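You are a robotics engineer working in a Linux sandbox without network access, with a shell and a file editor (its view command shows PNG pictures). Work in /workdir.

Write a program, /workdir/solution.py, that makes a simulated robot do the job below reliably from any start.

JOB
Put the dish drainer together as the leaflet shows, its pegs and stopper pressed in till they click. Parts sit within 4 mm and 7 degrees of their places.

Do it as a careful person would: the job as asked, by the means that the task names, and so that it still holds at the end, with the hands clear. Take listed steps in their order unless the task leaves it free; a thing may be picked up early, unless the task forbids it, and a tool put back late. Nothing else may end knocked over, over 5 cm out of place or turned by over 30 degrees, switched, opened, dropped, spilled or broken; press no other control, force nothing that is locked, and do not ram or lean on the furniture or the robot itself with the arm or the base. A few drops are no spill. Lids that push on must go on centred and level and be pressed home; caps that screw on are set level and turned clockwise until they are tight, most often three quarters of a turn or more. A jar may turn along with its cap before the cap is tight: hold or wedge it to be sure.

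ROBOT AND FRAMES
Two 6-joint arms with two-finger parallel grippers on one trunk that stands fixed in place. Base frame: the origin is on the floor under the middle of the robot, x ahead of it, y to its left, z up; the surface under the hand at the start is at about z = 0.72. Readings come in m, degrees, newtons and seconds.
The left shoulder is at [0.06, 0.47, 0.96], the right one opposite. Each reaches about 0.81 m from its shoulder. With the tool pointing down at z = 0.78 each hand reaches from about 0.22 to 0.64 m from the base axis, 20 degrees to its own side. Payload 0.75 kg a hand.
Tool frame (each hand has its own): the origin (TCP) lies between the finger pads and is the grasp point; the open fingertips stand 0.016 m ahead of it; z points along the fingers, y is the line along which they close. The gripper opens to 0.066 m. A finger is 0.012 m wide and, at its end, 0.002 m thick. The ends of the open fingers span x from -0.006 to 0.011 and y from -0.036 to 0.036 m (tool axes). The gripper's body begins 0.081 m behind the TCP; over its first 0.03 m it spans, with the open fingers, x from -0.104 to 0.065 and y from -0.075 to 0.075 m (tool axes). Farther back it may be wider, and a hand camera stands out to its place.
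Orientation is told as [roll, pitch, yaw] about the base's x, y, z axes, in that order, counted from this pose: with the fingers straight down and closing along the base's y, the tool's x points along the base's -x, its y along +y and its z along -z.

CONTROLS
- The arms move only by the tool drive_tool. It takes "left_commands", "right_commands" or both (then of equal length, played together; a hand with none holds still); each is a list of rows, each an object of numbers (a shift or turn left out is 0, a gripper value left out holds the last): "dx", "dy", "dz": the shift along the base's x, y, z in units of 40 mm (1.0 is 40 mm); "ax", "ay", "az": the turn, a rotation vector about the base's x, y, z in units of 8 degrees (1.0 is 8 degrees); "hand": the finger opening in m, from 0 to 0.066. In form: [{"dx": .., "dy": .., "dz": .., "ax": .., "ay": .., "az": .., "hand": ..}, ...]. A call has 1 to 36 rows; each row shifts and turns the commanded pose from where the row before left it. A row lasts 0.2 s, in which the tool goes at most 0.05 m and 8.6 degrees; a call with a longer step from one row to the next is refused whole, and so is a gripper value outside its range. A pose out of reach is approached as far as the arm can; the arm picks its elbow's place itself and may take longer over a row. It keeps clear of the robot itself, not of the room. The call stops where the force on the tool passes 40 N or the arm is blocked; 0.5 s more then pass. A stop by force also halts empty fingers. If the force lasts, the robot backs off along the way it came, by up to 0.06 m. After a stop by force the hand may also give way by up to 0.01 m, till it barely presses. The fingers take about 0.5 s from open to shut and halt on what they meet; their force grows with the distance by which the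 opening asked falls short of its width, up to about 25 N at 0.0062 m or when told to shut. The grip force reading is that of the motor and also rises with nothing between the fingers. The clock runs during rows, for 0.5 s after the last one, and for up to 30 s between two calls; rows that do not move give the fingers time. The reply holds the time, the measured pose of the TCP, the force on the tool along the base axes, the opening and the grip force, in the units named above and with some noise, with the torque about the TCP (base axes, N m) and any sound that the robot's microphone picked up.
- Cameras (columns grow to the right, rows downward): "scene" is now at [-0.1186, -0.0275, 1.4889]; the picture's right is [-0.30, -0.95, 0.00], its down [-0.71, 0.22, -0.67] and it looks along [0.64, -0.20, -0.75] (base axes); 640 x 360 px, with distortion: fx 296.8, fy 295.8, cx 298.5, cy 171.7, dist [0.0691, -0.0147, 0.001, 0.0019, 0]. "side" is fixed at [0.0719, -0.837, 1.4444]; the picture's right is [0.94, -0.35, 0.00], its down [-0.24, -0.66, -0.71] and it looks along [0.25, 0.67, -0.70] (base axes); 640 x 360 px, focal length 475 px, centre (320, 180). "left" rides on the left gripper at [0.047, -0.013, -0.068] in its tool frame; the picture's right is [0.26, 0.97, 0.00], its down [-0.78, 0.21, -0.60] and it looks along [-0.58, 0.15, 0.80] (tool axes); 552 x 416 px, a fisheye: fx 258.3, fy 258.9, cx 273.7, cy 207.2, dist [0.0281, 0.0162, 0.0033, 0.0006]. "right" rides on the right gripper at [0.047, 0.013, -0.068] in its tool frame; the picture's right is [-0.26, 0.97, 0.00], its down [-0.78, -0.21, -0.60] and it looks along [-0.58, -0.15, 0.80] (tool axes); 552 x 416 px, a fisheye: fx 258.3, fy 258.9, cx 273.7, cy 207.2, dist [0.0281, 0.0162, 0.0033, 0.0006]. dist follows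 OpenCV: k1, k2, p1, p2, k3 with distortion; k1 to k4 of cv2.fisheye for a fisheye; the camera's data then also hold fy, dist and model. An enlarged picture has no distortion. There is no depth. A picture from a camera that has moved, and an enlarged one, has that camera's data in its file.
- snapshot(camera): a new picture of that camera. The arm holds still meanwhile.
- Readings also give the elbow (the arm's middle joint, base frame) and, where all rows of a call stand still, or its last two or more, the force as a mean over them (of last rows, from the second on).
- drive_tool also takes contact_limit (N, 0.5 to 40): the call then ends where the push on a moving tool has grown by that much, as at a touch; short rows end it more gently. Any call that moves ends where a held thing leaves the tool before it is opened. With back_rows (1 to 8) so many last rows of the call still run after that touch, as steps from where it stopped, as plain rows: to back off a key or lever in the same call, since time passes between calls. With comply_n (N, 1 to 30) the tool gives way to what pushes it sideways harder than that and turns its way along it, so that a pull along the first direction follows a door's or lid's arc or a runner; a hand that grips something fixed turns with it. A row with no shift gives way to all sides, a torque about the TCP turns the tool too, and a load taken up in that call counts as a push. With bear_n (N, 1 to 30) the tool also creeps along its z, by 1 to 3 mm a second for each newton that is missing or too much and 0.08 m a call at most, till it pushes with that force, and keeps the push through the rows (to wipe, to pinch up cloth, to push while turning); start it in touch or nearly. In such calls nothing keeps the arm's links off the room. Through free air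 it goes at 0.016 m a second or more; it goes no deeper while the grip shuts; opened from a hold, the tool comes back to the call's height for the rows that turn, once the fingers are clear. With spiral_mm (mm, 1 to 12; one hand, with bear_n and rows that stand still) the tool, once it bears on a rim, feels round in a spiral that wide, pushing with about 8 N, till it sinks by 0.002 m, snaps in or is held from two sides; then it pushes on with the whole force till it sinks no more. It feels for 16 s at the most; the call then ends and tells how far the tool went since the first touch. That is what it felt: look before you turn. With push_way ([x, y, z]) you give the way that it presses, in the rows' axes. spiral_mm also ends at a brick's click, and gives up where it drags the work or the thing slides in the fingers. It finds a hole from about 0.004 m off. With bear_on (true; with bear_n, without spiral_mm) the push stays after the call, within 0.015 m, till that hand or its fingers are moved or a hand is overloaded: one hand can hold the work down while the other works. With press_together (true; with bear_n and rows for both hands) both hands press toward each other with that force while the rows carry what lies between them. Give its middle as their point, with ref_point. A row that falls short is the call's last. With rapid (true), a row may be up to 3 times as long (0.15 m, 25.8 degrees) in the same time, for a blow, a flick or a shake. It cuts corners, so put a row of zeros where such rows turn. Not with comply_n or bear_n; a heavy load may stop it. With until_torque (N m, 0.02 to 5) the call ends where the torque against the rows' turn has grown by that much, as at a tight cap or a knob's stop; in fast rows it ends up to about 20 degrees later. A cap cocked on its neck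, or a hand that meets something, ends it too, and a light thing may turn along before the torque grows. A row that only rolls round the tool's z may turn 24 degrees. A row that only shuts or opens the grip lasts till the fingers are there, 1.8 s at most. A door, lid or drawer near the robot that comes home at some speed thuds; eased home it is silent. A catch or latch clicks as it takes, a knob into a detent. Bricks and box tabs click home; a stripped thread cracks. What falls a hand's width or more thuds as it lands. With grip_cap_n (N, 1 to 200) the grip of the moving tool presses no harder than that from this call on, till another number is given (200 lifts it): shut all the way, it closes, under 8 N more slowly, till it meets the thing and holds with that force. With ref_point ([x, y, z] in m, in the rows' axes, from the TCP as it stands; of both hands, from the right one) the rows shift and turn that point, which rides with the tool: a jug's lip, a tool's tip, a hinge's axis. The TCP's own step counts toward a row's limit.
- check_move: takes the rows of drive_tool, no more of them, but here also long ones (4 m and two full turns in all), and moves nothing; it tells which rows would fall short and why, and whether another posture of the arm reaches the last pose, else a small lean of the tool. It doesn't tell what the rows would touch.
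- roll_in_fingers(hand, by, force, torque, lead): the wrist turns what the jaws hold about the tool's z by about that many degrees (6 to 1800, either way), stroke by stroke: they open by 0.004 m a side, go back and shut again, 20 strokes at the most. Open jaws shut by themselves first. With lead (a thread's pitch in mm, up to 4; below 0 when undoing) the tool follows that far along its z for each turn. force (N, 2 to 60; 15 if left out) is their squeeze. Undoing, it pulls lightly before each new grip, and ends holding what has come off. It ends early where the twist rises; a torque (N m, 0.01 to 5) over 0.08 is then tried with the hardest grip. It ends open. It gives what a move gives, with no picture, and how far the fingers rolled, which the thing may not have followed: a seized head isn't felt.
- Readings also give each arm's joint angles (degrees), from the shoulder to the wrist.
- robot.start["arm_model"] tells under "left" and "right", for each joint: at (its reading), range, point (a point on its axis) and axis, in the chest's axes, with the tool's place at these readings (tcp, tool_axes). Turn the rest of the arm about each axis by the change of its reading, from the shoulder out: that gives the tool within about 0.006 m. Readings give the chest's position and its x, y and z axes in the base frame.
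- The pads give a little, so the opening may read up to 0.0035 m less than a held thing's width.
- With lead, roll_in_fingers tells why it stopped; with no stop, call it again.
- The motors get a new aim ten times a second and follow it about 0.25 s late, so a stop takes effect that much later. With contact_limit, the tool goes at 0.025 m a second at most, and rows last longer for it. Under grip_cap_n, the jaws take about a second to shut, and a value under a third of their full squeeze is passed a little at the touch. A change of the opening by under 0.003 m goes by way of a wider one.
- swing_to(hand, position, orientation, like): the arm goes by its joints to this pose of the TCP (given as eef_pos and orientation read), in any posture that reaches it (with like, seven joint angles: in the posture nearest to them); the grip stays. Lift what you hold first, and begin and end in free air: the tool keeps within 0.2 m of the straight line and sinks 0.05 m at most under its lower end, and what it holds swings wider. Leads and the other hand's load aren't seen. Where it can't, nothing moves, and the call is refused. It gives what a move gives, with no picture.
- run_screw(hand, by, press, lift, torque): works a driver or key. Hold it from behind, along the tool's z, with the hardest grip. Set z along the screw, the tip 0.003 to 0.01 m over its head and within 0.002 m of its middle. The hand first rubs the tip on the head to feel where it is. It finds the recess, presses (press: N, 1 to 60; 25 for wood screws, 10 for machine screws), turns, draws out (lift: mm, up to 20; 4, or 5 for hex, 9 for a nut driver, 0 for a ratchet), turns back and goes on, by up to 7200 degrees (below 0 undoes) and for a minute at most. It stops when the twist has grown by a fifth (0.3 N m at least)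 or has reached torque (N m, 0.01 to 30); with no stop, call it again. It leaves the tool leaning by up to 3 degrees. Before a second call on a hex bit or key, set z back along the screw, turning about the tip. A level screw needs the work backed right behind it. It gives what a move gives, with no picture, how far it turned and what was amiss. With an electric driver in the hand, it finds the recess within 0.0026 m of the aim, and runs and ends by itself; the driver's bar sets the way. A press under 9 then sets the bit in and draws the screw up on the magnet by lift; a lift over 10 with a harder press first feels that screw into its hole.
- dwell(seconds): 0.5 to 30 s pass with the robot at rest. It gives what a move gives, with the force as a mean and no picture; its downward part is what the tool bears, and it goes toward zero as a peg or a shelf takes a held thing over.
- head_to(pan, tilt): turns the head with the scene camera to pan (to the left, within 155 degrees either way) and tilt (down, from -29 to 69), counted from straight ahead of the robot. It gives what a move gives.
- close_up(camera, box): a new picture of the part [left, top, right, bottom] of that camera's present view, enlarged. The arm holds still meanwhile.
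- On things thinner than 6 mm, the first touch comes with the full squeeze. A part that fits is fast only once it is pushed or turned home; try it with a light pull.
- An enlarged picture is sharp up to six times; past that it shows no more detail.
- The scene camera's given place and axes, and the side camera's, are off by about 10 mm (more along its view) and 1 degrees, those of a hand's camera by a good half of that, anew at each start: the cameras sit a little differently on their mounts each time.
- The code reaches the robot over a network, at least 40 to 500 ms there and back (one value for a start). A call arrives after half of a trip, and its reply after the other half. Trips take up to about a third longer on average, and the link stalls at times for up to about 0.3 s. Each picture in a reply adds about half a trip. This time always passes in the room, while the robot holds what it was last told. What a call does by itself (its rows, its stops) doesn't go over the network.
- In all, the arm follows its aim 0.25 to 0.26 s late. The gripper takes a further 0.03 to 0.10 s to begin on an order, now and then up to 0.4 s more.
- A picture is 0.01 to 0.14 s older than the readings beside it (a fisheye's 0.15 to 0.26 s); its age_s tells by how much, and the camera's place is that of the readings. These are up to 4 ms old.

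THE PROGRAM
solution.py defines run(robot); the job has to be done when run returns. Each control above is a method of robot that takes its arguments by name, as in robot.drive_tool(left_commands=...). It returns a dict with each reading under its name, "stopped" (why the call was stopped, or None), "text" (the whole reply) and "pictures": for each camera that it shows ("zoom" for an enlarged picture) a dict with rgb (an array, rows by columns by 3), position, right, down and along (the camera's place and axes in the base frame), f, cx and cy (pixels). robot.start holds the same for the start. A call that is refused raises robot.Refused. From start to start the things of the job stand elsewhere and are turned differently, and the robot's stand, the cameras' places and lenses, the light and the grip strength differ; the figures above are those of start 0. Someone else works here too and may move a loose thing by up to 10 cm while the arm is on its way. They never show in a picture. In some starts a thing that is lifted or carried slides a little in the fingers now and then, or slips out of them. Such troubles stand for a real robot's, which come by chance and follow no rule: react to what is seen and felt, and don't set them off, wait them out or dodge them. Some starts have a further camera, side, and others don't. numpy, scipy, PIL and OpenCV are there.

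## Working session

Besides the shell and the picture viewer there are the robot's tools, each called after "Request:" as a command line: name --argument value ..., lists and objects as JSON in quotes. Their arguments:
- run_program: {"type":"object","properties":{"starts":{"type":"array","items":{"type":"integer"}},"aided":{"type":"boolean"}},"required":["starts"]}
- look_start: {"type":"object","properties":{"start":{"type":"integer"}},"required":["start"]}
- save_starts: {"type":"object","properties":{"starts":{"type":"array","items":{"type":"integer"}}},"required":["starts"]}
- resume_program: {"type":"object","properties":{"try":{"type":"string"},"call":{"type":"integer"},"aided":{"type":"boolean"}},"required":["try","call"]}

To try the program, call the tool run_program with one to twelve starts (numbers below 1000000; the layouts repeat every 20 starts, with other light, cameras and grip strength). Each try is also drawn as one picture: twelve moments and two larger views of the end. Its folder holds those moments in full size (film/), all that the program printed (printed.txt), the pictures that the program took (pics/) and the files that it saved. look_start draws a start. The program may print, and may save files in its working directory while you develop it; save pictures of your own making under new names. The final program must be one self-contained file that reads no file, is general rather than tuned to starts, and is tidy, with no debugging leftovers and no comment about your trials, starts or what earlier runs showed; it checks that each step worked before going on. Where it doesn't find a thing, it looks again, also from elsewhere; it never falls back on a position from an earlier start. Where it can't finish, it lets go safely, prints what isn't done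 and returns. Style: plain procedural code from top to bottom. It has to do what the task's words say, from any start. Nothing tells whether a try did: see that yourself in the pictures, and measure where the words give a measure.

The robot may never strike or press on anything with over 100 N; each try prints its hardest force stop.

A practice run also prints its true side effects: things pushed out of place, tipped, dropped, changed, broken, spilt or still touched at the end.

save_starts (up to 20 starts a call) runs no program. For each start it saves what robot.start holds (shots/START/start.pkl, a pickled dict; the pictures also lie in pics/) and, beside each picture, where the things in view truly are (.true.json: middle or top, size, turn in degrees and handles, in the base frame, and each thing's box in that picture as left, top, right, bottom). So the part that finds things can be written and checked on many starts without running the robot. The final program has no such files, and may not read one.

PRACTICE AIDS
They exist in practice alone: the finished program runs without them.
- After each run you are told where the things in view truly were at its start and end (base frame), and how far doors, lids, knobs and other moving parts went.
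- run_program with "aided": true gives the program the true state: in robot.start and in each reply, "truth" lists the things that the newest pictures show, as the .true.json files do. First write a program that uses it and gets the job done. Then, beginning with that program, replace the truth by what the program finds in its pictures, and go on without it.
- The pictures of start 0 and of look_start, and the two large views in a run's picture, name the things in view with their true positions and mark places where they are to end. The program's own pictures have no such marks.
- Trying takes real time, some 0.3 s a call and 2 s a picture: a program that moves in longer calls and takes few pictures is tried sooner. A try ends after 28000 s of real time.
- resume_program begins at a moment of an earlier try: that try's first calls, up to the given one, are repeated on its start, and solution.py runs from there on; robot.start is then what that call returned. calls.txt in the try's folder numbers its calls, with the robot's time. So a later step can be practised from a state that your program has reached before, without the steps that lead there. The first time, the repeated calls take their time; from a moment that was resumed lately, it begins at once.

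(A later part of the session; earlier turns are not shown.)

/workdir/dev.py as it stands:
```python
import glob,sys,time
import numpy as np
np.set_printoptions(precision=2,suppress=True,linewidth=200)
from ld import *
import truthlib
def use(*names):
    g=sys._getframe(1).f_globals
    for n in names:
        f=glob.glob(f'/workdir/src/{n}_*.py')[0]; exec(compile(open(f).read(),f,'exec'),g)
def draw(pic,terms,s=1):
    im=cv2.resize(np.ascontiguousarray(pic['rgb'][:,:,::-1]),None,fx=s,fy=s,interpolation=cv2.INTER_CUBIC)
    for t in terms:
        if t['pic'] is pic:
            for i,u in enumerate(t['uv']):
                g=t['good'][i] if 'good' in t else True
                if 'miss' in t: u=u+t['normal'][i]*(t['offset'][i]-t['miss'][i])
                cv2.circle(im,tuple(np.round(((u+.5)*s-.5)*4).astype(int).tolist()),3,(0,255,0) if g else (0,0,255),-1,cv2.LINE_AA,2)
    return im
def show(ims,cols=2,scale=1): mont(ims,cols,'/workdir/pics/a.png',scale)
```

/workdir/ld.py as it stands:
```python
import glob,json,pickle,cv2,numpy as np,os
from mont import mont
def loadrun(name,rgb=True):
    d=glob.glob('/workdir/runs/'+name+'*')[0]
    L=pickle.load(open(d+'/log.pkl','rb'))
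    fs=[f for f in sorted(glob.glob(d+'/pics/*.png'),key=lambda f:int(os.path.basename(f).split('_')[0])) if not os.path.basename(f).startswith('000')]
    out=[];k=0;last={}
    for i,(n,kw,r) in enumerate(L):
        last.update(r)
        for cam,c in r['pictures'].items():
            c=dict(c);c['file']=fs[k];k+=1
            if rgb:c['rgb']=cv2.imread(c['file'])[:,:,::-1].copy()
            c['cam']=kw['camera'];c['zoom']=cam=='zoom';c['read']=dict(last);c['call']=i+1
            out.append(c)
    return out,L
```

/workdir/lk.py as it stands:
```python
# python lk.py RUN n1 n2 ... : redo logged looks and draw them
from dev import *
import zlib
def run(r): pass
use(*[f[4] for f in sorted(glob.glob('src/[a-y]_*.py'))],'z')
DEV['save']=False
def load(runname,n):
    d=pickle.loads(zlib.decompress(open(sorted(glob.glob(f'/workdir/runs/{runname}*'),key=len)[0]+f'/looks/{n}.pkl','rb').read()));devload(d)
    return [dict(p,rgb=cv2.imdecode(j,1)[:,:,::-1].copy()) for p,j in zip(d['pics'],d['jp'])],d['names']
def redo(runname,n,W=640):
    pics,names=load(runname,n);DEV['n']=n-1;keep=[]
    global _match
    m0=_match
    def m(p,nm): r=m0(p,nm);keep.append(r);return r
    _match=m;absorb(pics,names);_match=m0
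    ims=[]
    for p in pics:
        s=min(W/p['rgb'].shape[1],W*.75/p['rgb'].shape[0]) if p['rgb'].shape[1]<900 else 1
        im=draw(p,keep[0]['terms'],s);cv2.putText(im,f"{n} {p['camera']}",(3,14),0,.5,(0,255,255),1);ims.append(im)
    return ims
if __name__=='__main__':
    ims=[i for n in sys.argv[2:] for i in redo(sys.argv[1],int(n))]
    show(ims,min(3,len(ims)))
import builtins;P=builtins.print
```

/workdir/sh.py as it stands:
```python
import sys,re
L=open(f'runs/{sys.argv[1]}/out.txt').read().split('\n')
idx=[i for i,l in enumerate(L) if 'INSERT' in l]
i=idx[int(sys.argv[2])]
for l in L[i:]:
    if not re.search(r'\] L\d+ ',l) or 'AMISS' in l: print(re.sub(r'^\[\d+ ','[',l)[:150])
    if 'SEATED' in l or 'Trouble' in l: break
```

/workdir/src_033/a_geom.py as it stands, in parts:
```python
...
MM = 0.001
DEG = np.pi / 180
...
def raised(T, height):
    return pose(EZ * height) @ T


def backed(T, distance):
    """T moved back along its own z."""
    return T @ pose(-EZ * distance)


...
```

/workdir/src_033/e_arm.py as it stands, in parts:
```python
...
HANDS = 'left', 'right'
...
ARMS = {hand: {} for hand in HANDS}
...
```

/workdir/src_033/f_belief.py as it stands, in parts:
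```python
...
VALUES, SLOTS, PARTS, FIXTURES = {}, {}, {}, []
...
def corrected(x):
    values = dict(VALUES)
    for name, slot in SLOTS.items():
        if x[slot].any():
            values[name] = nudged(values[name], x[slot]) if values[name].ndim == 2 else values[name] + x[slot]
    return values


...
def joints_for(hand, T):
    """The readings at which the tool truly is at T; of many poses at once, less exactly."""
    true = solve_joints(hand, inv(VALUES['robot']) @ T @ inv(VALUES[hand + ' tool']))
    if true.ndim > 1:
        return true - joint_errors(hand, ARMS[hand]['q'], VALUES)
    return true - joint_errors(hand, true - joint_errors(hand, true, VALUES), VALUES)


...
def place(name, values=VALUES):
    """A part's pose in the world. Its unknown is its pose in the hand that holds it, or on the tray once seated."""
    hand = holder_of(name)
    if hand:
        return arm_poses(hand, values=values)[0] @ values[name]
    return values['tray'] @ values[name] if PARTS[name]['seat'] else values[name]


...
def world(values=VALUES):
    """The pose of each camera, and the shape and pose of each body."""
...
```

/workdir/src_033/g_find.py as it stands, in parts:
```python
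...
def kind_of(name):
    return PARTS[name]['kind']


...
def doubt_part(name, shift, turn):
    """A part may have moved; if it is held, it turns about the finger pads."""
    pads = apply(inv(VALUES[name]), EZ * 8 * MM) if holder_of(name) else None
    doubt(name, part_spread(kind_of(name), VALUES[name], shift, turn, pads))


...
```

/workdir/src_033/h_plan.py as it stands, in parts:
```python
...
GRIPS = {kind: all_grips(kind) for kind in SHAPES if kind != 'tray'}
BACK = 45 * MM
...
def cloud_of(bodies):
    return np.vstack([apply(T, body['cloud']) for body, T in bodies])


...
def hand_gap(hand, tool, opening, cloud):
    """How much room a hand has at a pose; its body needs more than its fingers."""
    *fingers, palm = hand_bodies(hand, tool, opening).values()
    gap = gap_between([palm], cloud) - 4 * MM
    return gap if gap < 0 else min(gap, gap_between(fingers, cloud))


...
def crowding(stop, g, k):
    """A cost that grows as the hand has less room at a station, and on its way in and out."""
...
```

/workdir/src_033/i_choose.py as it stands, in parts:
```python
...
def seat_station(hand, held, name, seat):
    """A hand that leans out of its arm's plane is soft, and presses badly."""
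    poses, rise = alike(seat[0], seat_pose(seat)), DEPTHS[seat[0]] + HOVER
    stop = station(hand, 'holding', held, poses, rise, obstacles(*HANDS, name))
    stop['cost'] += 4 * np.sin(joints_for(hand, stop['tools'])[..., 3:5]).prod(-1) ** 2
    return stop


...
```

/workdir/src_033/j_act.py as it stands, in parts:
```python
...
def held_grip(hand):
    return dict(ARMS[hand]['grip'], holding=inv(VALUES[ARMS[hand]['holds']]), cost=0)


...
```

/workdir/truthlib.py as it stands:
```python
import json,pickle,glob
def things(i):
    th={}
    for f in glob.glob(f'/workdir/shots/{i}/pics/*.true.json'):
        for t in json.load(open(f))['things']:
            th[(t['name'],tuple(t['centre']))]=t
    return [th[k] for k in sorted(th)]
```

```bash
cd /workdir && python sh.py 033_start810 13; grep -A22 "does not sit well" runs/033_start810/out.txt | cut -c1-190; echo; grep -B8 -A12 "Trouble" runs/033_start803/out.txt | cut -c1-190
```

```text
[1202s] INSERT right divider 1 z [ 0.    0.49 -0.87] q [ 29.  55.  46.  26.  66. 105.]
[1216s] SWING moved right [ 1.18  0.77  7.92  0.32 -0.65 -0.  ]
[1216s] held [ -0.7   2.1 119.7  -0.    2.1 120.1] tilt [-1.4 -0.4]
[1216s] slant [-0.05  0.45  1.  ]
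[1223s] peck [-0.8  2.3 89.5 -0.7  2.3 89.3] tilt [-0.3  0.2]
[1223s] held [-0.1  2.  89.5 -0.1  2.  89.5] tilt [-0.3  0.1]
[1230s] PECK [ 1.5 -1.  90.3  1.7 -1.  90.7] tilt [-0.9 -0.3]
[1232s] push 1.0 [ 2.  -0.4 90.3  2.2 -0.4 90.4] tilt [-0.9 -0. ] [-17.0, -9.6, 1.2]
[1235s] push 3.0 [ 2.4 -0.5 90.3  2.4 -0.5 90.2] tilt [-1.2  0.3] [-4.6, -3.1, 6.7]
[1236s] held [ 3.1 -0.2 97.9  3.  -0.2 97.7] tilt [-1.4  0.3]
[1243s] PECK [-0.6 -0.  88.2 -0.6 -0.  88.3] tilt [-0.7  0. ]
[1246s] push 1.0 [-0.6 -1.6 83.7 -0.5 -1.6 83.5] tilt [-0.5  0.4] [-2.7, -1.3, 0.8]
[1248s] push 1.0 [-1.8 -2.2 67.3 -2.  -2.2 66.7] tilt [-0.   0.8] [-19.0, -9.6, -1.4]
[1251s] push 1.0 [ 1.1 -0.5 57.5  1.2 -0.5 57.3] tilt [-0.7  0.4] [15.6, 8.1, 2.3]
[1255s] push 1.0 [-1.7 -1.1 34.2 -2.  -1.1 33.8] tilt [-0.2  0.6] [-7.9, -3.5, 1.0]
[1258s] push 1.0 [-0.5  0.  16.1 -0.7  0.  15.9] tilt [-0.5  0.4] [4.0, 3.0, 3.3]
[1261s] push 1.0 [-0.5 -0.1  1.2 -0.7 -0.1  1.1] tilt [-0.5  0.3] [1.5, 1.2, 5.8]
[1263s] push 3.0 [0.5 0.5 0.9 0.3 0.5 0.8] tilt [-0.7  0.2] [1.1, 0.2, 11.7]
[1264s] held [-0.2  4.8  0.3 -0.2  4.8  2.3] tilt [-0.2 -2.2]
[1271s] peck [ 0.4  1.9 98.   0.3  1.9 98. ] tilt [-0.8  0.1]
[1271s] held [ 0.1 -3.  99.6  0.2 -3.1 97.2] tilt [-1.4  3. ]
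[1278s] PECK [-0.3 -0.6 85.3 -0.1 -0.6 85.5] tilt [-0.5 -0.1]
[1280s] push 1.0 [-0.  -1.2 80.1 -0.3 -1.2 79.8] tilt [-0.8  0.5] [1.2, 1.1, 2.7]
[1283s] push 1.0 [-0.  -1.  64.7 -0.2 -1.  64.3] tilt [-0.5  0.6] [4.8, 2.7, 4.1]
[1286s] push 1.0 [-1.2 -1.4 41.4 -1.3 -1.4 41. ] tilt [-0.2  0.7] [7.7, 4.7, 2.7]
[1289s] push 1.0 [-1.  -1.4 22.3 -1.2 -1.4 22. ] tilt [-0.3  0.5] [4.3, 3.6, 3.1]
[1292s] push 1.0 [-0.4 -0.6  5.4 -0.4 -0.6  5.2] tilt [-0.2  0.5] [3.2, 2.6, 4.4]
[1295s] push 1.0 [0.2 0.7 1.  0.1 0.7 0.9] tilt [-0.4  0.3] [-0.4, -0.9, 9.6]
[1297s] push 3.0 [0.6 1.1 0.7 0.4 1.1 0.6] tilt [-0.7  0.3] [6.6, 3.8, 12.9]
[1298s] held [-0.4  2.3  1.3 -0.4  2.3  2.1] tilt [ 0.1 -0.7]
[1302s] push 1.0 [0.5 1.8 1.5 0.4 1.8 1.6] tilt [-0.6  0.1] [16.6, 9.9, 0.8]
[1305s] push 3.0 [1.1 1.4 1.  1.  1.4 1. ] tilt [-0.7  0.2] [5.9, 3.7, 10.9]
[1306s] held [0.2 4.2 0.2 0.2 4.2 1.7] tilt [-0.2 -1.7]
[1310s] fingers right 19 -> 19.1
[1313s] PRINT Trouble: the divider 1 does not sit well
[654 1313s] PRINT Trouble: the divider 1 does not sit well
[654 1313s] RECOVER
[658 1331s] ===== ('divider', 0)
[658 1331s] PICK right divider 1 [ 0.  12.  99.5] z [ 0.    0.54 -0.84] at [  38.26 -109.64    9.82] axis [-0.01 -0.04  1.  ]
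[662 1338s] L173 r:cup1=280/333 r:rail1=45/79 r:divider1=33/42 s:cup1=193/302 s:rail1=98/128 s:divider1=43/58 odd 1.8 r1.3mm/0.30  0.7s
[664 1342s] L174 r:divider1=38/40 odd 0.2 r0.1mm/0.04  0.1s
[665 1346s] peck [ 1.14 -0.68  0.86]
[666 1346s] L175 r:divider1=41/42 odd 0.5 r0.6mm/0.10  0.1s
[667 1348s] fingers right 0 -> 1.9
[669 1355s] L176 r:divider1=110/118 odd 0.9 r0.5mm/0.12  0.1s
[669 1355s] held [  0.7   0.7 101.6   0.3   0.6 102.2] tilt [ 0.  -0.6]
[669 1355s] ===== ('divider', 0)
[669 1355s] INSERT right divider 1 z [ 0.01  0.52 -0.85] q [ 27.  54.  50.  29.  64. -79.]
[676 1368s] L177 r:tray=155/240 r:cup1=200/239 r:divider1=117/120 s:tray=82/157 s:cup1=78/217 s:divider1=127/144 l:tray=3/9 l:cup1=260/275 l:divider1=113/120 odd 3.0 l1.6mm/0.18 r0.5mm/0.37 
[676 1368s] held [ -0.3  -1.7 106.8  -0.1  -1.7 106. ] tilt [-0.3  1.1]
[676 1368s] slant [-0.05  0.45  1.  ]
[677 1375s] peck [ 1.5  3.  97.9  1.4  3.  98. ] tilt [-0.8  0.1]
[680 1375s] L178 r:tray=152/237 r:cup1=172/238 r:divider1=118/121 s:tray=95/167 s:cup1=93/216 s:divider1=118/144 l:tray=3/8 l:cup1=254/269 l:divider1=110/117 odd 1.6 l0.2mm/0.05 r0.2mm/0.08 
[680 1375s] held [ 0.8  2.9 98.6  0.7  2.9 98.8] tilt [-0.8 -0. ]
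[681 1382s] PECK [ 0.9 -0.7 88.8  0.8 -0.7 88.9] tilt [-0.7  0. ]
[682 1384s] push 1.0 [-0.1 -2.9 79.  -0.1 -2.9 78.3] tilt [-0.4  1. ] [2.8, 1.1, 1.9]
[683 1388s] push 1.0 [-0.4 -1.7 59.4 -0.3 -1.7 58.8] tilt [-0.3  0.9] [-7.6, -4.1, 0.7]
[684 1391s] push 1.0 [ 0.1 -1.4 42.3  0.2 -1.4 41.8] tilt [-0.6  0.7] [2.8, 2.7, 3.7]

[539 1028s] SEATED peg 1 [ 0. -0.  0.] tilt [0. 0.] tray [-0.  -0.3] 0.1
[539 1028s] ===== ('cup', 0)
[540 1028s] L142 s:cup1=51/89 odd 0.3   0.1s
[540 1028s] PICK right cup 1 [15.  0. 76.] z [ 0.38 -0.25 -0.89] at [  96.91 -436.59   -3.69] axis [-0.01 -0.1   1.  ]
[545 1041s] L143 r:cup1=26/350 s:cup1=2/163 odd 1.2 r0.5mm/0.06 cup 1:AMISS 0.3s
[545 1041s] L144 r:cup1=73/350 s:cup1=13/149 odd 3.1 r0.0mm/0.00 cup 1:AMISS 0.2s
[545 1041s] L145 r:cup1=69/350 s:cup1=45/199 odd 2.5 r0.0mm/0.00 cup 1:AMISS 0.3s
[545 1041s] L146 r:cup1=165/350 s:cup1=16/81 odd 4.3 r0.0mm/0.00 cup 1:AMISS 0.2s
[545 1041s] PRINT Trouble: the cup 1 is not where it was
[545 1041s] RECOVER
[546 1043s] fingers left 66 -> 65.7
[548 1048s] fingers right 66 -> 66.0
[553 1064s] ===== ('cup', 0)
[565 1064s] survey 2
[565 1064s] surveyed; missing []
[565 1064s] PICK right cup 1 [15.  0. 76.] z [ 0.44 -0.22 -0.87] at [ 180.16 -485.06  -10.31] axis [ 0.01 -0.01  1.  ]
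[569 1074s] L147 r:cup1=260/350 s:cup1=161/163 odd 0.8 r1.3mm/0.08  0.1s
[571 1077s] L148 r:cup1=271/350 odd 0.7 r0.1mm/0.07  0.1s
[572 1081s] peck [-0.36  1.25 -0.39]
[573 1081s] L149 r:cup1=251/350 odd 0.6 r0.2mm/0.03  0.1s
[574 1083s] fingers right 0 -> 55.1
```

```bash
cd /workdir && for s in 812 824; do grep -A60 "===== ('divider" runs/033_start$s/out.txt | grep "PICK\|HANDOVER\|INSERT\|=====" | cut -c1-170; done; for s in 804 832 803 814; do grep "PICK right divider\|INSERT right divider" runs/033_start$s/out.txt | cut -c1-170; done;  grep "PICK\|HANDOVER\|PUTDOWN\|INSERT" runs/033_start807/out.txt | head -8 | cut -c1-190
```

```text
[624 1348s] ===== ('divider', 0)
[624 1348s] PICK right divider 1 [  0.   12.  100.5] z [-0.06  0.76 -0.64] at [ -51.88 -244.59    0.36] axis [-0.01 -0.    1.  ]
[637 1380s] ===== ('divider', 0)
[637 1380s] HANDOVER right 35.9 [ 0.  12.  99.5]
[654 1419s] ===== ('divider', 0)
[654 1419s] HANDOVER left 9.7 [  0.   12.  100.5]
[674 1463s] ===== ('divider', 0)
[674 1463s] INSERT right divider 1 z [-0.01  0.77 -0.64] q [22. 61. 45. 50. 68. 91.]
[552 1166s] ===== ('divider', 0)
[552 1166s] PICK right divider 1 [  0.   12.  100.5] z [-0.08  0.76 -0.64] at [ -51.06 -244.75   -0.6 ] axis [-0.01  0.    1.  ]
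[566 1201s] ===== ('divider', 0)
[566 1201s] HANDOVER right 35.8 [ 0.  12.  99.5]
[583 1239s] ===== ('divider', 0)
[583 1239s] HANDOVER left 9.6 [  0.   12.  100.5]
[601 1276s] ===== ('divider', 0)
[601 1276s] INSERT right divider 1 z [ 0.01  0.77 -0.64] q [24. 59. 48. 56. 63. 87.]
[553 1048s] PICK right divider 1 [  0.   12.  100.5] z [-0.03  0.76 -0.64] at [ -50.37 -244.66   -0.7 ] axis [-0.  0.  1.]
[565 1076s] INSERT right divider 1 z [ 0.01  0.77 -0.63] q [24. 60. 47. 57. 63. 86.]
[627 1174s] PICK right divider 1 [  0.   12.  100.5] z [-0.01  0.77 -0.64] at [ -49.1  -245.1    -0.81] axis [-0. -0.  1.]
[639 1197s] INSERT right divider 1 z [-0.01  0.78 -0.63] q [22. 61. 45. 50. 68. 92.]
[600 1127s] PICK right divider 1 [  0.    0.  100.5] z [-0.01  0.76 -0.64] at [ -49.58 -245.19   -0.11] axis [-0.01  0.    1.  ]
[611 1149s] INSERT right divider 1 z [ 0.01  0.78 -0.63] q [26. 59. 48. 55. 61. 95.]
[578 1174s] PICK right divider 1 [ 0.   0.  99.5] z [ 0.01 -0.5  -0.87] at [ -49.18 -245.16   -1.15] axis [-0. -0.  1.]
[591 1202s] INSERT right divider 1 z [-0.    0.5  -0.86] q [ 24.  53.  50.  31.  65. 107.]
[41 66s] PICK right stopper 1 [0. 0. 8.] z [-0.15 -0.09 -0.98] at [-226.59 -360.39    7.07] axis [-0.91  0.17 -0.38]
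[52 103s] HANDOVER right 35.0 [ 0.  0. 19.]
[68 150s] PUTDOWN left [-150.56  284.67    1.  ] [0. 0. 1.]
[82 173s] PICK left stopper 1 [ 0.  0. 19.] z [ 0.42  0.42 -0.8 ] at [-151.48  284.74   -0.11] axis [-0.01 -0.01  1.  ]
[94 200s] PUTDOWN left [-159.27  -28.38    1.  ] [0. 0. 1.]
[110 232s] PICK right stopper 1 [ 0.  0. 19.] z [ 0.01 -0.03 -1.  ] at [-158.47  -29.51    0.75] axis [-0.01  0.03  1.  ]
[124 262s] INSERT right stopper 1 z [-0.01 -0.03 -1.  ] q [38. 38. 93. -2. 51. 13.]
[144 294s] PICK right rail 2 [ 0.    0.   13.21] z [-0.    0.17 -0.99] at [-165.3   134.63   -0.65] axis [-0.  0.  1.]
```

```bash
cd /workdir && grep -B3 "HANDOVER right 35" runs/033_start824/out.txt runs/033_start812/out.txt | cut -c1-150; grep -A2 "PICK right divider" runs/033_start{804,832,803,814,824,812}/out.txt | grep " L[0-9]" | cut -c1-70; cat > t7.py <<'EOF'
from lk import *
r,n0=sys.argv[1:3]
load(r,n0)
n='divider 1';seat=('divider',0)
for h in HANDS:
  gs=GRIPS['divider']+([held_grip(h)] if ARMS[h]['holds'] else [])
  st=seat_station(h,gs,n,seat)
  for g,gr in enumerate(gs):
    for k in range(2):
        if np.isfinite(st['cost'][g,k]) or g>=len(GRIPS['divider']):
            T=st['tools'][g,k];gaps=[hand_gap(h,U,gr['opening'],st['cloud'])/MM for U in (T,backed(T,BACK/2),backed(T,BACK),raised(T,st['rise']))]
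            who=min((hand_gap(h,U,gr['opening'],cloud_of([b])),nm) for nm,b in world()[1].items() if nm.split()[0] not in('left','right','board','divider') for U in (T,backed(T,BACK)))[1]
            P(h,g,k,gr['point']/MM,round(gr['width']/MM),T[:3,2],'own',round(gr['cost'],1),'cost',round(st['cost'][g,k],1),'crowd',round(crowding(st,g,k),1),np.array(gaps).round(1),who,(joints_for(h,T)/DEG).round(),(joints_for(h,raised(T,st['rise']))/DEG).round()[1:3])
EOF
python t7.py 033_start824 $(grep -B3 "HANDOVER right 35" runs/033_start824/out.txt | grep -o " L[0-9]*" | tr -d ' L')
```

```text
runs/033_start824/out.txt-[566 1201s] L149 r:divider1=69/70 odd 2.5 r0.5mm/0.18  0.1s
runs/033_start824/out.txt-[566 1201s] held 
runs/033_start824/out.txt-[566 1201s] ===== ('divider', 0)
runs/033_start824/out.txt:[566 1201s] HANDOVER right 35.8 [ 0.  12.  99.5]
--
runs/033_start812/out.txt-[637 1380s] L164 r:divider1=58/59 odd 1.8 r0.4mm/0.13  0.1s
runs/033_start812/out.txt-[637 1380s] held 
runs/033_start812/out.txt-[637 1380s] ===== ('divider', 0)
runs/033_start812/out.txt:[637 1380s] HANDOVER right 35.9 [ 0.  12.  99.5]
runs/033_start804/out.txt-[558 1063s] L146 r:divider1=108/113 s:divide
runs/033_start804/out.txt-[560 1066s] L147 r:divider1=107/113 odd 0.4 
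runs/033_start832/out.txt-[632 1185s] L161 r:divider1=110/113 s:divide
runs/033_start832/out.txt-[634 1188s] L162 r:divider1=110/113 odd 0.5 
runs/033_start803/out.txt-[604 1137s] L155 r:divider1=111/113 s:divide
runs/033_start803/out.txt-[606 1140s] L156 r:divider1=113/113 odd 0.4 
runs/033_start814/out.txt-[582 1183s] L146 r:divider1=77/77 s:divider1
runs/033_start814/out.txt-[584 1187s] L147 r:divider1=92/93 odd 0.6 r0
runs/033_start824/out.txt-[557 1182s] L145 r:divider1=83/113 s:divider
runs/033_start824/out.txt-[559 1186s] L146 r:divider1=88/113 odd 0.5 r
runs/033_start812/out.txt-[628 1360s] L160 r:divider1=84/104 s:divider
runs/033_start812/out.txt-[630 1364s] L161 r:divider1=78/103 odd 0.4 r
right 0 1 [  0.    0.  101.5] 3 [ 0.    0.94 -0.35] own 3.1 cost 4.2 crowd 0.0 [ 7.5 11.7 21.9 26. ] cup 1 [  21.   63.   52.   82.   64. -113.] [53. 50.]
right 1 1 [  0.    0.  101.5] 3 [ 0.    0.94 -0.35] own 3.1 cost 4.2 crowd 0.1 [ 5.5 13.1 21.9 26. ] cup 1 [21. 63. 52. 82. 64. 67.] [53. 51.]
right 2 1 [  0.   12.  101.5] 3 [ 0.    0.94 -0.35] own 3.3 cost 4.0 crowd 0.1 [ 5.6 10.7 26.  26. ] cup 1 [  20.   62.   55.   83.   65. -115.] [52. 53.]
right 3 1 [  0.   12.  101.5] 3 [ 0.    0.94 -0.35] own 3.3 cost 4.0 crowd 0.1 [ 5.4 13.  26.  26. ] cup 1 [20. 62. 54. 82. 65. 65.] [52. 53.]
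right 4 0 [ 0.  0. 88.] 49 [ 0.94 -0.   -0.34] own 5.6 cost 2.8 crowd inf [-5.1  3.3  4.7 26. ] hoop 6 [ 51.  57.  67. -90.  52. 113.] [46. 67.]
right 5 0 [ 0.  0. 88.] 49 [ 0.94 -0.   -0.34] own 5.6 cost 2.7 crowd inf [-5.3  3.3  6.6 26. ] hoop 6 [ 51.  58.  68. -91.  51. -67.] [46. 68.]
right 6 1 [  0.   0. 101.] 3 [ 0.    0.86 -0.5 ] own 2.2 cost 3.4 crowd 0.0 [10.8 15.2 25.3 26. ] cup 1 [  23.   61.   49.   69.   62. -102.] [53. 43.]
right 7 1 [  0.   0. 101.] 3 [ 0.    0.86 -0.5 ] own 2.2 cost 3.4 crowd 0.0 [ 9.2 16.8 25.3 26. ] cup 1 [23. 61. 49. 69. 62. 78.] [53. 44.]
right 8 1 [  0.  12. 101.] 3 [ 0.    0.86 -0.5 ] own 2.5 cost 3.2 crowd 0.0 [ 7.  13.1 26.  26. ] cup 1 [  22.   60.   52.   69.   62. -104.] [52. 46.]
right 9 1 [  0.  12. 101.] 3 [ 0.    0.86 -0.5 ] own 2.5 cost 3.2 crowd 0.0 [ 7.  15.2 26.  26. ] cup 1 [21. 60. 52. 69. 63. 76.] [52. 47.]
right 10 0 [ 0.  0. 88.] 49 [ 0.87 -0.   -0.5 ] own 4.8 cost 2.1 crowd inf [ 3.2  3.2 10.3 26. ] cup 1 [ 50.  55.  64. -73.  48.  96.] [45. 61.]
right 11 0 [ 0.  0. 88.] 49 [ 0.87 -0.   -0.5 ] own 4.8 cost 2.1 crowd inf [ 3.3  3.2 12.8 26. ] cup 1 [ 50.  55.  65. -74.  47. -83.] [45. 62.]
right 12 1 [  0.    0.  100.5] 3 [ 0.    0.76 -0.65] own 1.6 cost 3.2 crowd 0.0 [13.6 18.  26.  26. ] cup 1 [ 25.  61.  43.  54.  64. -89.] [57. 31.]
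right 13 1 [  0.    0.  100.5] 3 [ 0.    0.76 -0.65] own 1.6 cost 3.1 crowd 0.0 [12.5 20.1 26.  26. ] cup 1 [25. 61. 43. 54. 64. 91.] [57. 32.]
right 14 1 [  0.   12.  100.5] 3 [ 0.    0.76 -0.65] own 1.8 cost 2.7 crowd 0.0 [ 8.  15.7 26.  26. ] cup 1 [ 24.  59.  46.  55.  63. -91.] [54. 36.]
right 15 1 [  0.   12.  100.5] 3 [ 0.    0.76 -0.65] own 1.8 cost 2.7 crowd 0.0 [ 8.3 17.  26.  26. ] cup 1 [23. 59. 47. 55. 64. 88.] [54. 36.]
right 16 0 [ 0.  0. 88.] 49 [ 0.77 -0.   -0.64] own 4.1 cost 1.5 crowd inf [ 3.3  4.2 15.8 26. ] cup 1 [ 48.  55.  58. -53.  48.  77.] [47. 52.]
right 17 0 [ 0.  0. 88.] 49 [ 0.77 -0.   -0.64] own 4.1 cost 1.6 crowd inf [ 3.3  5.2 17.8 26. ] cup 1 [  48.   55.   59.  -54.   48. -102.] [47. 53.]
right 22 0 [ 0.  0. 88.] 49 [ 0.65 -0.   -0.76] own 3.5 cost 1.2 crowd inf [ 3.2  6.3 19.5 26. ] cup 1 [ 46.  57.  48. -35.  55.  60.] [53. 36.]
right 23 0 [ 0.  0. 88.] 49 [ 0.65 -0.   -0.76] own 3.5 cost 1.3 crowd inf [ 3.2  8.3 21.6 26. ] cup 1 [  46.   57.   50.  -35.   54. -119.] [52. 39.]
right 70 1 [ 0.  0. 88.] 49 [ 0.65 -0.   -0.76] own 3.5 cost 1.3 crowd inf [ 3.2  8.3 21.6 26. ] cup 1 [  46.   57.   50.  -35.   54. -119.] [52. 39.]
right 71 1 [ 0.  0. 88.] 49 [ 0.65 -0.   -0.76] own 3.5 cost 1.2 crowd inf [ 3.2  6.3 19.5 26. ] cup 1 [ 46.  57.  48. -35.  55.  60.] [53. 36.]
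right 72 0 [  0.    0.  100.5] 3 [ 0.    0.76 -0.65] own 1.6 cost 3.1 crowd 0.0 [12.5 20.1 26.  26. ] cup 1 [25. 61. 43. 54. 64. 91.] [57. 32.]
right 73 0 [  0.    0.  100.5] 3 [ 0.    0.76 -0.65] own 1.6 cost 3.2 crowd 0.0 [13.6 18.  26.  26. ] cup 1 [ 25.  61.  43.  54.  64. -89.] [57. 31.]
right 74 0 [  0.   12.  100.5] 3 [ 0.    0.76 -0.65] own 1.8 cost 4.9 crowd 0.0 [15.4 24.2 26.  26. ] cup 1 [26. 63. 39. 53. 64. 93.] [60. 25.]
right 76 1 [ 0.  0. 88.] 49 [ 0.77 -0.   -0.64] own 4.1 cost 1.6 crowd inf [ 3.3  5.2 17.8 26. ] cup 1 [  48.   55.   59.  -54.   48. -102.] [47. 53.]
right 77 1 [ 0.  0. 88.] 49 [ 0.77 -0.   -0.64] own 4.1 cost 1.5 crowd inf [ 3.3  4.2 15.8 26. ] cup 1 [ 48.  55.  58. -53.  48.  77.] [47. 52.]
right 78 0 [  0.   0. 101.] 3 [ 0.    0.86 -0.5 ] own 2.2 cost 3.4 crowd 0.0 [ 9.2 16.8 25.3 26. ] cup 1 [23. 61. 49. 69. 62. 78.] [53. 44.]
right 79 0 [  0.   0. 101.] 3 [ 0.    0.86 -0.5 ] own 2.2 cost 3.4 crowd 0.0 [10.8 15.2 25.3 26. ] cup 1 [  23.   61.   49.   69.   62. -102.] [53. 43.]
right 80 0 [  0.  12. 101.] 3 [ 0.    0.86 -0.5 ] own 2.5 cost 3.6 crowd 0.0 [11.3 18.9 26.  26. ] cup 1 [24. 63. 46. 68. 62. 80.] [55. 40.]
right 81 0 [  0.  12. 101.] 3 [ 0.    0.86 -0.5 ] own 2.5 cost 3.6 crowd 0.0 [14.6 19.  23.4 26. ] cup 1 [  24.   62.   46.   68.   62. -100.] [55. 40.]
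right 82 1 [ 0.  0. 88.] 49 [ 0.87 -0.   -0.5 ] own 4.8 cost 2.1 crowd inf [ 3.3  3.2 12.8 26. ] cup 1 [ 50.  55.  65. -74.  47. -83.] [45. 62.]
right 83 1 [ 0.  0. 88.] 49 [ 0.87 -0.   -0.5 ] own 4.8 cost 2.1 crowd inf [ 3.2  3.2 10.3 26. ] cup 1 [ 50.  55.  64. -73.  48.  96.] [45. 61.]
right 84 0 [  0.    0.  101.5] 3 [ 0.    0.94 -0.35] own 3.1 cost 4.2 crowd 0.1 [ 5.5 13.1 21.9 26. ] cup 1 [21. 63. 52. 82. 64. 67.] [53. 51.]
right 85 0 [  0.    0.  101.5] 3 [ 0.    0.94 -0.35] own 3.1 cost 4.2 crowd 0.0 [ 7.5 11.7 21.9 26. ] cup 1 [  21.   63.   52.   82.   64. -113.] [53. 50.]
right 86 0 [  0.   12.  101.5] 3 [ 0.    0.94 -0.35] own 3.3 cost 4.4 crowd 0.1 [ 5.5 13.1 20.7 26. ] cup 1 [22. 65. 49. 82. 64. 68.] [55. 48.]
right 87 0 [  0.   12.  101.5] 3 [ 0.    0.94 -0.35] own 3.3 cost 4.4 crowd 0.0 [ 9.2 13.6 18.  26. ] cup 1 [  22.   64.   50.   82.   63. -112.] [54. 48.]
right 88 1 [ 0.  0. 88.] 49 [ 0.94 -0.   -0.34] own 5.6 cost 2.7 crowd inf [-5.3  3.3  6.6 26. ] hoop 6 [ 51.  58.  68. -91.  51. -67.] [46. 68.]
right 89 1 [ 0.  0. 88.] 49 [ 0.94 -0.   -0.34] own 5.6 cost 2.8 crowd inf [-5.1  3.3  4.7 26. ] hoop 6 [ 51.  57.  67. -90.  52. 113.] [46. 67.]
right 96 0 [  0.   12.  100.5] 3 [ 0.   -0.77 -0.64] own 0 cost inf crowd 5.4 [ 0.7 14.1 15.3 26. ] hoop 4 [ 47.  78.  11. -37. 129. -60.] [70. 11.]
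right 96 1 [  0.   12.  100.5] 3 [ 0.    0.77 -0.64] own 0 cost 2.7 crowd 0.0 [ 8.2 16.8 26.  26. ] cup 1 [23. 59. 47. 55. 64. 88.] [54. 37.]
```

```bash
cd /workdir && grep -A32 "PICK right divider" runs/033_start824/out.txt | cut -c1-150; grep -n "def show" -A8 dev.py; python lk.py 033_start824 145 146 148 149 150 151
```

```text
[552 1166s] PICK right divider 1 [  0.   12.  100.5] z [-0.08  0.76 -0.64] at [ -51.06 -244.75   -0.6 ] axis [-0.01  0.    1.  ]
[557 1182s] L145 r:divider1=83/113 s:divider1=101/115 odd 2.6 r0.4mm/0.60  0.1s
[559 1186s] L146 r:divider1=88/113 odd 0.5 r0.4mm/0.06  0.1s
[560 1190s] peck [ 0.11 -0.78  0.7 ]
[561 1190s] L147 r:divider1=71/113 odd 3.8 r4.9mm/0.39  0.1s
[562 1195s] peck [-0.84 -0.35 -0.62]
[563 1195s] L148 r:divider1=73/113 odd 1.6 r0.8mm/0.12  0.1s
[564 1197s] fingers right 0 -> 1.9
[566 1201s] L149 r:divider1=69/70 odd 2.5 r0.5mm/0.18  0.1s
[566 1201s] held 
[566 1201s] ===== ('divider', 0)
[566 1201s] HANDOVER right 35.8 [ 0.  12.  99.5]
[570 1209s] L150 r:divider1=65/66 s:divider1=111/143 odd 2.0 r4.0mm/0.92  0.1s
[570 1209s] held 
[575 1223s] L151 l:divider1=108/145 r:divider1=65/66 odd 1.0 l2.3mm/0.56 r0.3mm/0.13  0.2s
[577 1226s] L152 l:divider1=106/146 odd 0.7 l0.6mm/0.08  0.1s
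[578 1232s] peck [-0.09  0.14 -1.26]
[579 1232s] L153 l:divider1=94/143 odd 0.7 l0.7mm/0.11  0.1s
[580 1234s] fingers left 0 -> 1.9
[581 1236s] fingers right 19 -> 18.8
[583 1239s] L154 l:divider1=74/108 odd 1.2 l0.1mm/0.02  0.1s
[583 1239s] held 
[583 1239s] ===== ('divider', 0)
[583 1239s] HANDOVER left 9.6 [  0.   12.  100.5]
[589 1252s] L155 l:divider1=92/108 s:divider1=29/29 odd 0.6 l1.4mm/0.27  0.1s
[589 1252s] held 
[593 1260s] L156 r:divider1=136/137 l:divider1=93/108 odd 1.3 l1.1mm/0.44 r1.8mm/0.21  0.1s
[595 1264s] L157 r:divider1=135/136 odd 0.5 r0.2mm/0.03  0.1s
[596 1269s] peck [-1.18 -0.95 -0.45]
[597 1269s] L158 r:divider1=135/135 odd 0.6 r0.8mm/0.09  0.1s
[598 1271s] fingers right 0 -> 2.0
[599 1273s] fingers left 19 -> 18.5
[601 1276s] L159 r:divider1=56/56 odd 0.5 r0.0mm/0.01  0.1s
19:def show(ims,cols=2,scale=1): mont(ims,cols,'/workdir/pics/a.png',scale)
[0 0s] L145 r:divider1=83/113 s:divider1=100/115 odd 2.6 r0.4mm/0.60  0.1s
[0 0s] L146 r:divider1=88/113 odd 0.5 r0.4mm/0.06  0.1s
[0 0s] L148 r:divider1=73/113 odd 1.6 r0.8mm/0.12  0.2s
[0 0s] L149 r:divider1=69/70 odd 2.5 r0.5mm/0.18  0.1s
[0 0s] L150 r:divider1=65/66 s:divider1=111/143 odd 2.0 r4.0mm/0.92  0.2s
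[0 0s] L151 l:divider1=112/145 r:divider1=65/66 odd 1.2 l2.5mm/0.61 r0.2mm/0.17  0.4s
```

View /workdir/pics/a.png

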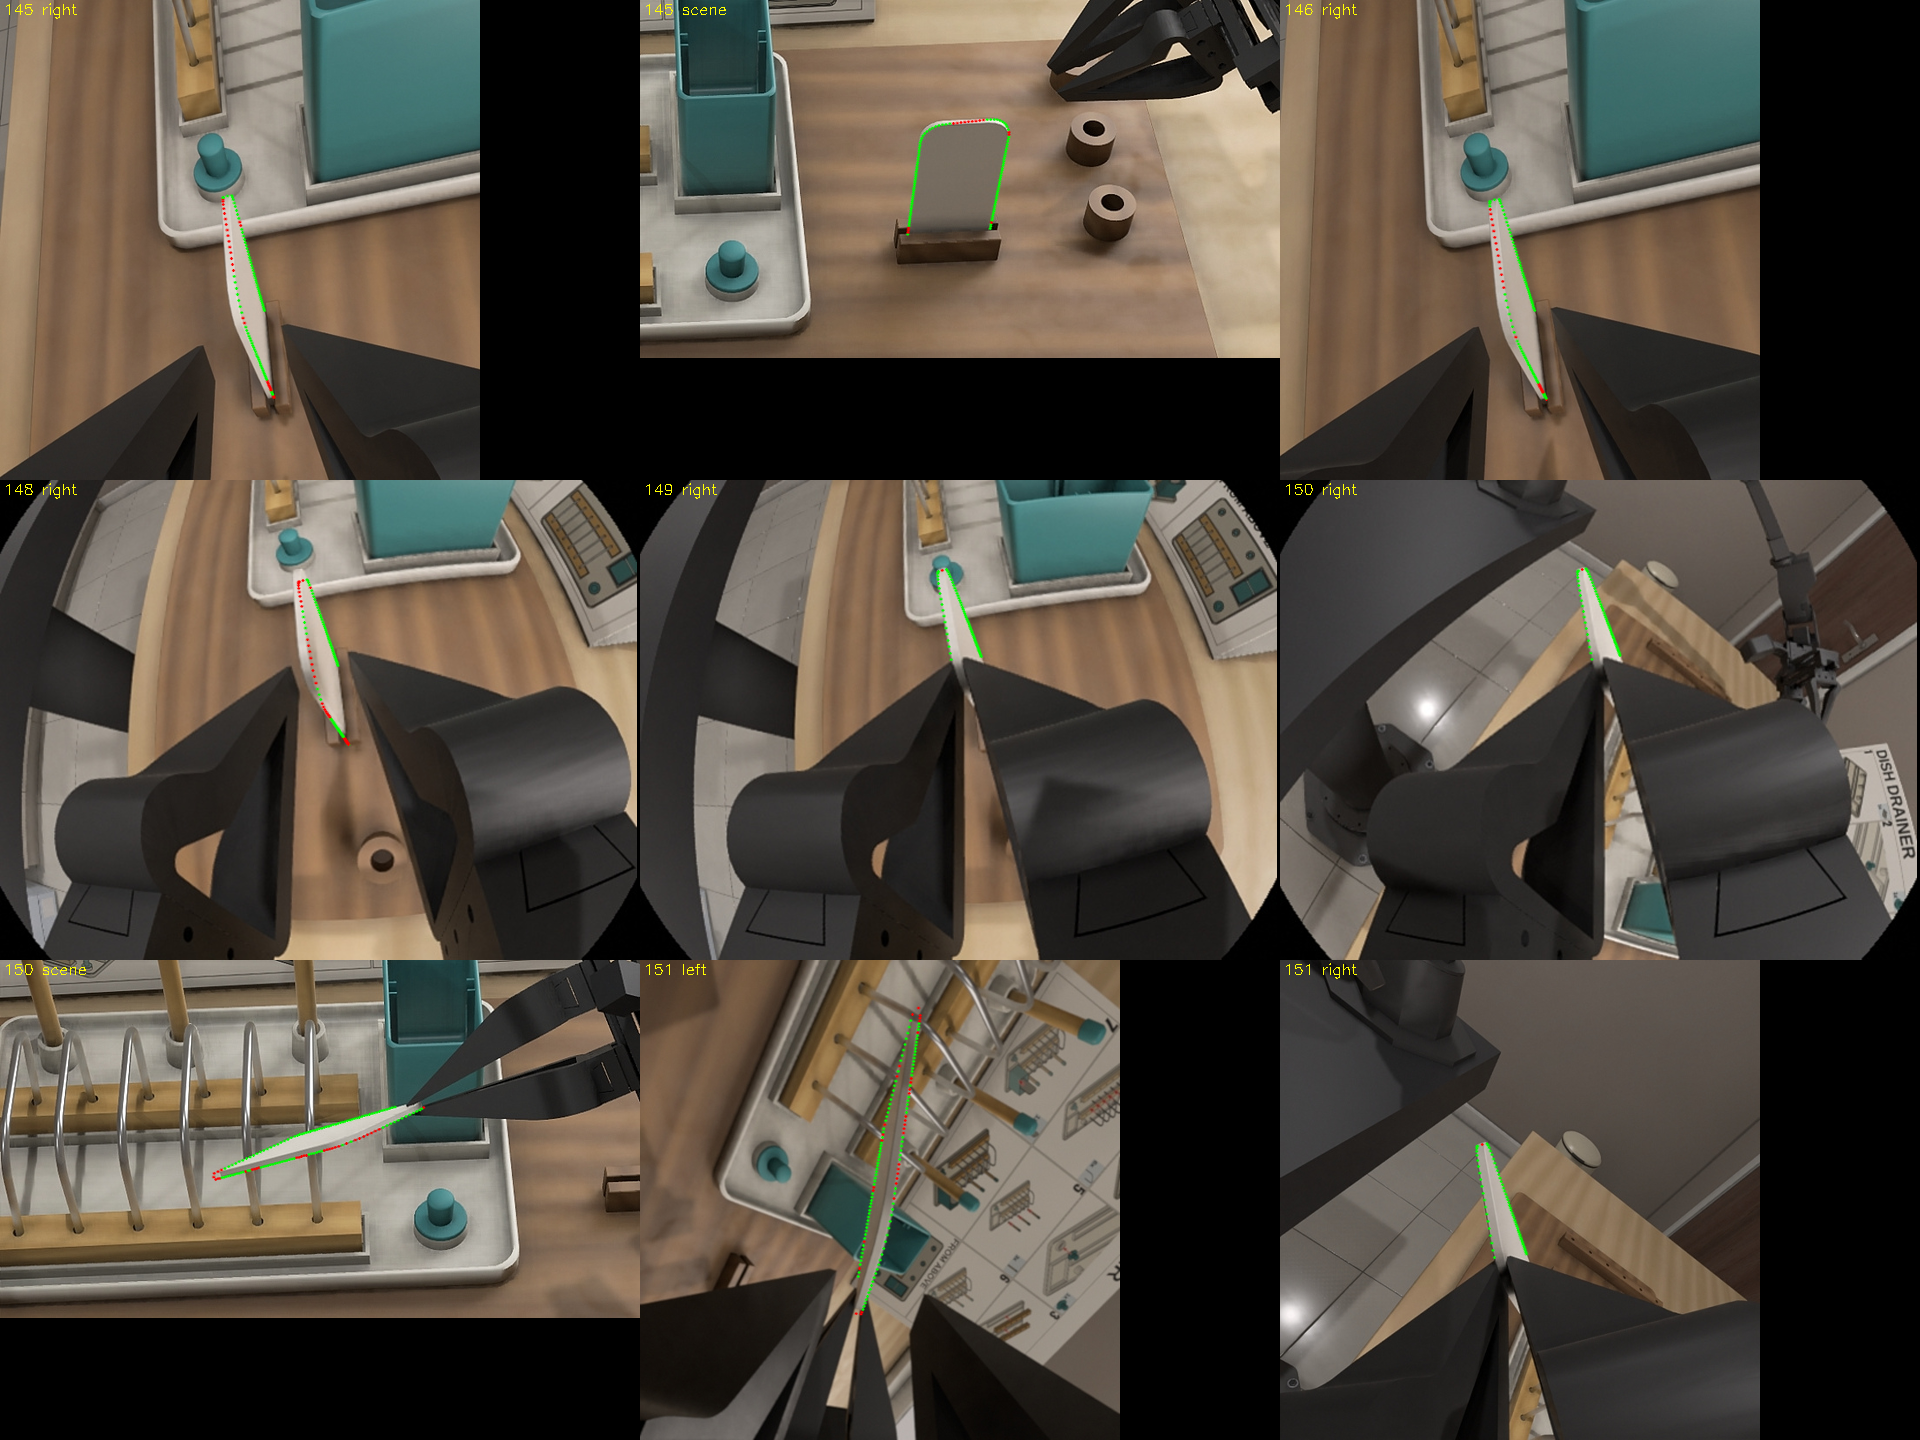

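```bash
cd /workdir && cat > t7.py <<'EOF'
from lk import *
import re,lk
DEV['out']=open('/dev/null','w')
for f in sorted(glob.glob('runs/033_*/out.txt')+glob.glob('runs/026_*/out.txt')):
    r=f.split('/')[1];L=open(f).read().split('\n');s=r[-3:]
    seen=set()
    for i,l in enumerate(L):
        m=re.search(r'PICK \w+ (%s \d)'%sys.argv[1],l)
        if m and m[1] not in seen and len(seen)<2:
            seen.add(m[1]);k=next((re.search(r'\] L(\d+)',x) for x in L[i:] if re.search(r'\] L\d+',x)),None)
            if not k: continue
            for extra in (0,3.3):
                pics,names=load(r,int(k[1]));T0=place(m[1])
                for n in names:
                    if kind_of(n)==sys.argv[1] and not PARTS[n]['seat']: doubt_part(n,0,(0,0,extra))
                DEV['res']=[];res=lk._match(pics,names);T=place(m[1],corrected(res['x']))
                s+=f"  {res['good'][-1]}/{res['seen'][-1]} yaw {np.degrees(np.arctan(T0[1,0]/T0[0,0])) if sys.argv[1]=='divider' else np.degrees(np.arctan(T0[0,0]/T0[1,0])):+.1f}>{np.degrees(np.arctan(T[1,0]/T[0,0])) if sys.argv[1]=='divider' else np.degrees(np.arctan(T[0,0]/T[1,0])):+.1f}"
            s+=' |'
    P(s,flush=True)
EOF
python t7.py divider > o1.txt & python t7.py hoop > o2.txt; wait; cat o1.txt o2.txt
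```

```text
400  216/221 yaw +1.1>+1.0  216/222 yaw +1.1>+0.8 |
401  212/226 yaw +0.9>+0.8  209/226 yaw +0.9>+0.6 |
402  221/233 yaw +1.2>+1.0  201/233 yaw +1.2>+0.4 |
403  213/228 yaw +1.2>+0.5  215/228 yaw +1.2>+0.0 |
407  221/232 yaw +1.2>+0.8  219/232 yaw +1.2>+0.3 |
408  224/230 yaw +1.5>+1.0  224/230 yaw +1.5>+0.8 |
409  189/201 yaw +0.7>+0.6  179/201 yaw +0.7>+0.2 |
410  200/224 yaw +1.4>+0.4  176/226 yaw +1.4>+0.0 |
412  150/229 yaw +5.8>+5.7  163/230 yaw +5.8>+0.1 |
416  224/230 yaw +0.7>+0.6  227/230 yaw +0.7>+0.4 |
418  217/228 yaw +1.3>+0.7  215/230 yaw +1.3>+0.5 |
419  226/226 yaw +1.0>+0.7  227/227 yaw +1.0>+0.5 |
802  183/222 yaw +1.1>+0.9  178/222 yaw +1.1>+0.4 |
803  224/231 yaw +0.9>+0.4  220/230 yaw +0.9>+0.2 |
804  181/228 yaw +2.4>+0.4  184/228 yaw +2.4>+0.2 |
807  190/232 yaw +1.4>+0.9  197/232 yaw +1.4>+0.1 |
808  225/226 yaw +1.4>+0.7  226/227 yaw +1.4>+0.4 |
809  176/200 yaw +0.9>+0.6  171/203 yaw +0.9>+0.1 |
810  168/190 yaw +0.5>+0.3  169/190 yaw +0.5>+0.3 |
812  146/224 yaw +5.1>+5.1  146/224 yaw +5.1>+4.9 |
814  189/192 yaw +1.2>+0.7  189/193 yaw +1.2>+0.4 |
818  165/233 yaw +6.5>+6.4  163/233 yaw +6.5>+6.2 |
824  184/228 yaw +6.1>+5.1  185/228 yaw +6.1>+4.8 |
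832  224/227 yaw +0.5>+0.4  223/228 yaw +0.5>+0.0 |
400  140/174 yaw -0.1>-0.1  140/174 yaw -0.1>+0.0 |  203/259 yaw -0.6>-0.5  208/259 yaw -0.6>-0.5 |
401  383/443 yaw +0.1>-0.0  382/443 yaw +0.1>-0.0 |  389/419 yaw -0.1>-0.1  390/419 yaw -0.1>-0.0 |
402  160/222 yaw -0.3>-0.4  166/222 yaw -0.3>-0.5 |  350/424 yaw -1.1>+0.1  356/425 yaw -1.1>+0.2 |
403  359/447 yaw -0.3>+0.1  359/447 yaw -0.3>+0.1 |  386/415 yaw +0.0>-0.0  387/415 yaw +0.0>-0.0 |
407  94/163 yaw -1.1>-0.6  89/163 yaw -1.1>-0.3 |  112/220 yaw -1.4>-1.0  128/218 yaw -1.4>-0.3 |
408  343/439 yaw -0.9>-0.3  342/439 yaw -0.9>-0.3 |  314/392 yaw -0.3>-0.1  312/391 yaw -0.3>-0.1 |
409  361/435 yaw -0.9>-0.0  349/434 yaw -0.9>-0.0 |  245/333 yaw -0.6>-0.0  245/334 yaw -0.6>-0.0 |
410  372/432 yaw -0.5>-0.2  372/432 yaw -0.5>-0.2 |  346/441 yaw -0.0>+0.0  342/441 yaw -0.0>+0.1 |
412  380/429 yaw -0.4>-0.1  381/429 yaw -0.4>-0.0 |  344/407 yaw +0.1>-0.1  343/406 yaw +0.1>-0.2 |
416  367/434 yaw -0.3>-0.1  364/433 yaw -0.3>-0.1 |  338/413 yaw +0.1>+0.1  341/415 yaw +0.1>+0.1 |
418  254/344 yaw -0.1>-0.1  329/367 yaw -0.1>+0.1 |  316/364 yaw +0.0>+0.1  313/364 yaw +0.0>+0.2 |
419  347/404 yaw +0.0>-0.0  346/404 yaw +0.0>-0.0 |  331/387 yaw +0.1>+0.2  327/387 yaw +0.1>+0.2 |
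802  136/226 yaw -1.1>-0.6  138/226 yaw -1.1>-0.5 |  332/415 yaw -1.4>-0.1  335/416 yaw -1.4>+0.0 |
803  332/445 yaw -0.4>-0.0  332/445 yaw -0.4>-0.0 |  324/395 yaw -0.6>-0.2  327/395 yaw -0.6>-0.2 |
804  285/398 yaw -0.3>-0.1  278/393 yaw -0.3>-0.1 |  298/401 yaw -0.3>-0.2  298/399 yaw -0.3>-0.1 |
807  140/175 yaw -0.7>-0.6  140/175 yaw -0.7>-0.6 |  185/216 yaw -0.2>-0.0  185/216 yaw -0.2>-0.0 |
808  304/441 yaw +0.2>-0.2  286/433 yaw +0.2>-0.5 |  300/402 yaw -0.4>-0.2  301/402 yaw -0.4>-0.1 |
809  287/444 yaw -0.7>+0.1  288/444 yaw -0.7>+0.1 |  313/393 yaw -0.4>-0.2  313/392 yaw -0.4>-0.2 |
810  329/417 yaw -0.9>-0.2  328/417 yaw -0.9>-0.2 |  269/439 yaw -0.7>-0.5  270/439 yaw -0.7>-0.4 |
812  371/442 yaw -0.6>+0.0  369/442 yaw -0.6>+0.0 |  317/399 yaw -1.1>-0.1  331/398 yaw -1.1>-0.1 |
814  150/228 yaw -0.6>-0.8  152/228 yaw -0.6>-0.8 |  199/297 yaw -1.0>-0.1  196/296 yaw -1.0>+0.1 |
818  311/398 yaw -0.1>-0.1  310/402 yaw -0.1>-0.1 |  267/357 yaw -0.4>-0.0  266/358 yaw -0.4>+0.0 |
824  336/444 yaw -0.3>+0.0  338/444 yaw -0.3>+0.0 |  252/346 yaw -0.5>-0.3  253/353 yaw -0.5>-0.1 |
832  379/444 yaw -0.3>-0.1  381/444 yaw -0.3>-0.1 |  316/400 yaw -0.3>-0.3  311/400 yaw -0.3>-0.2 |
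```

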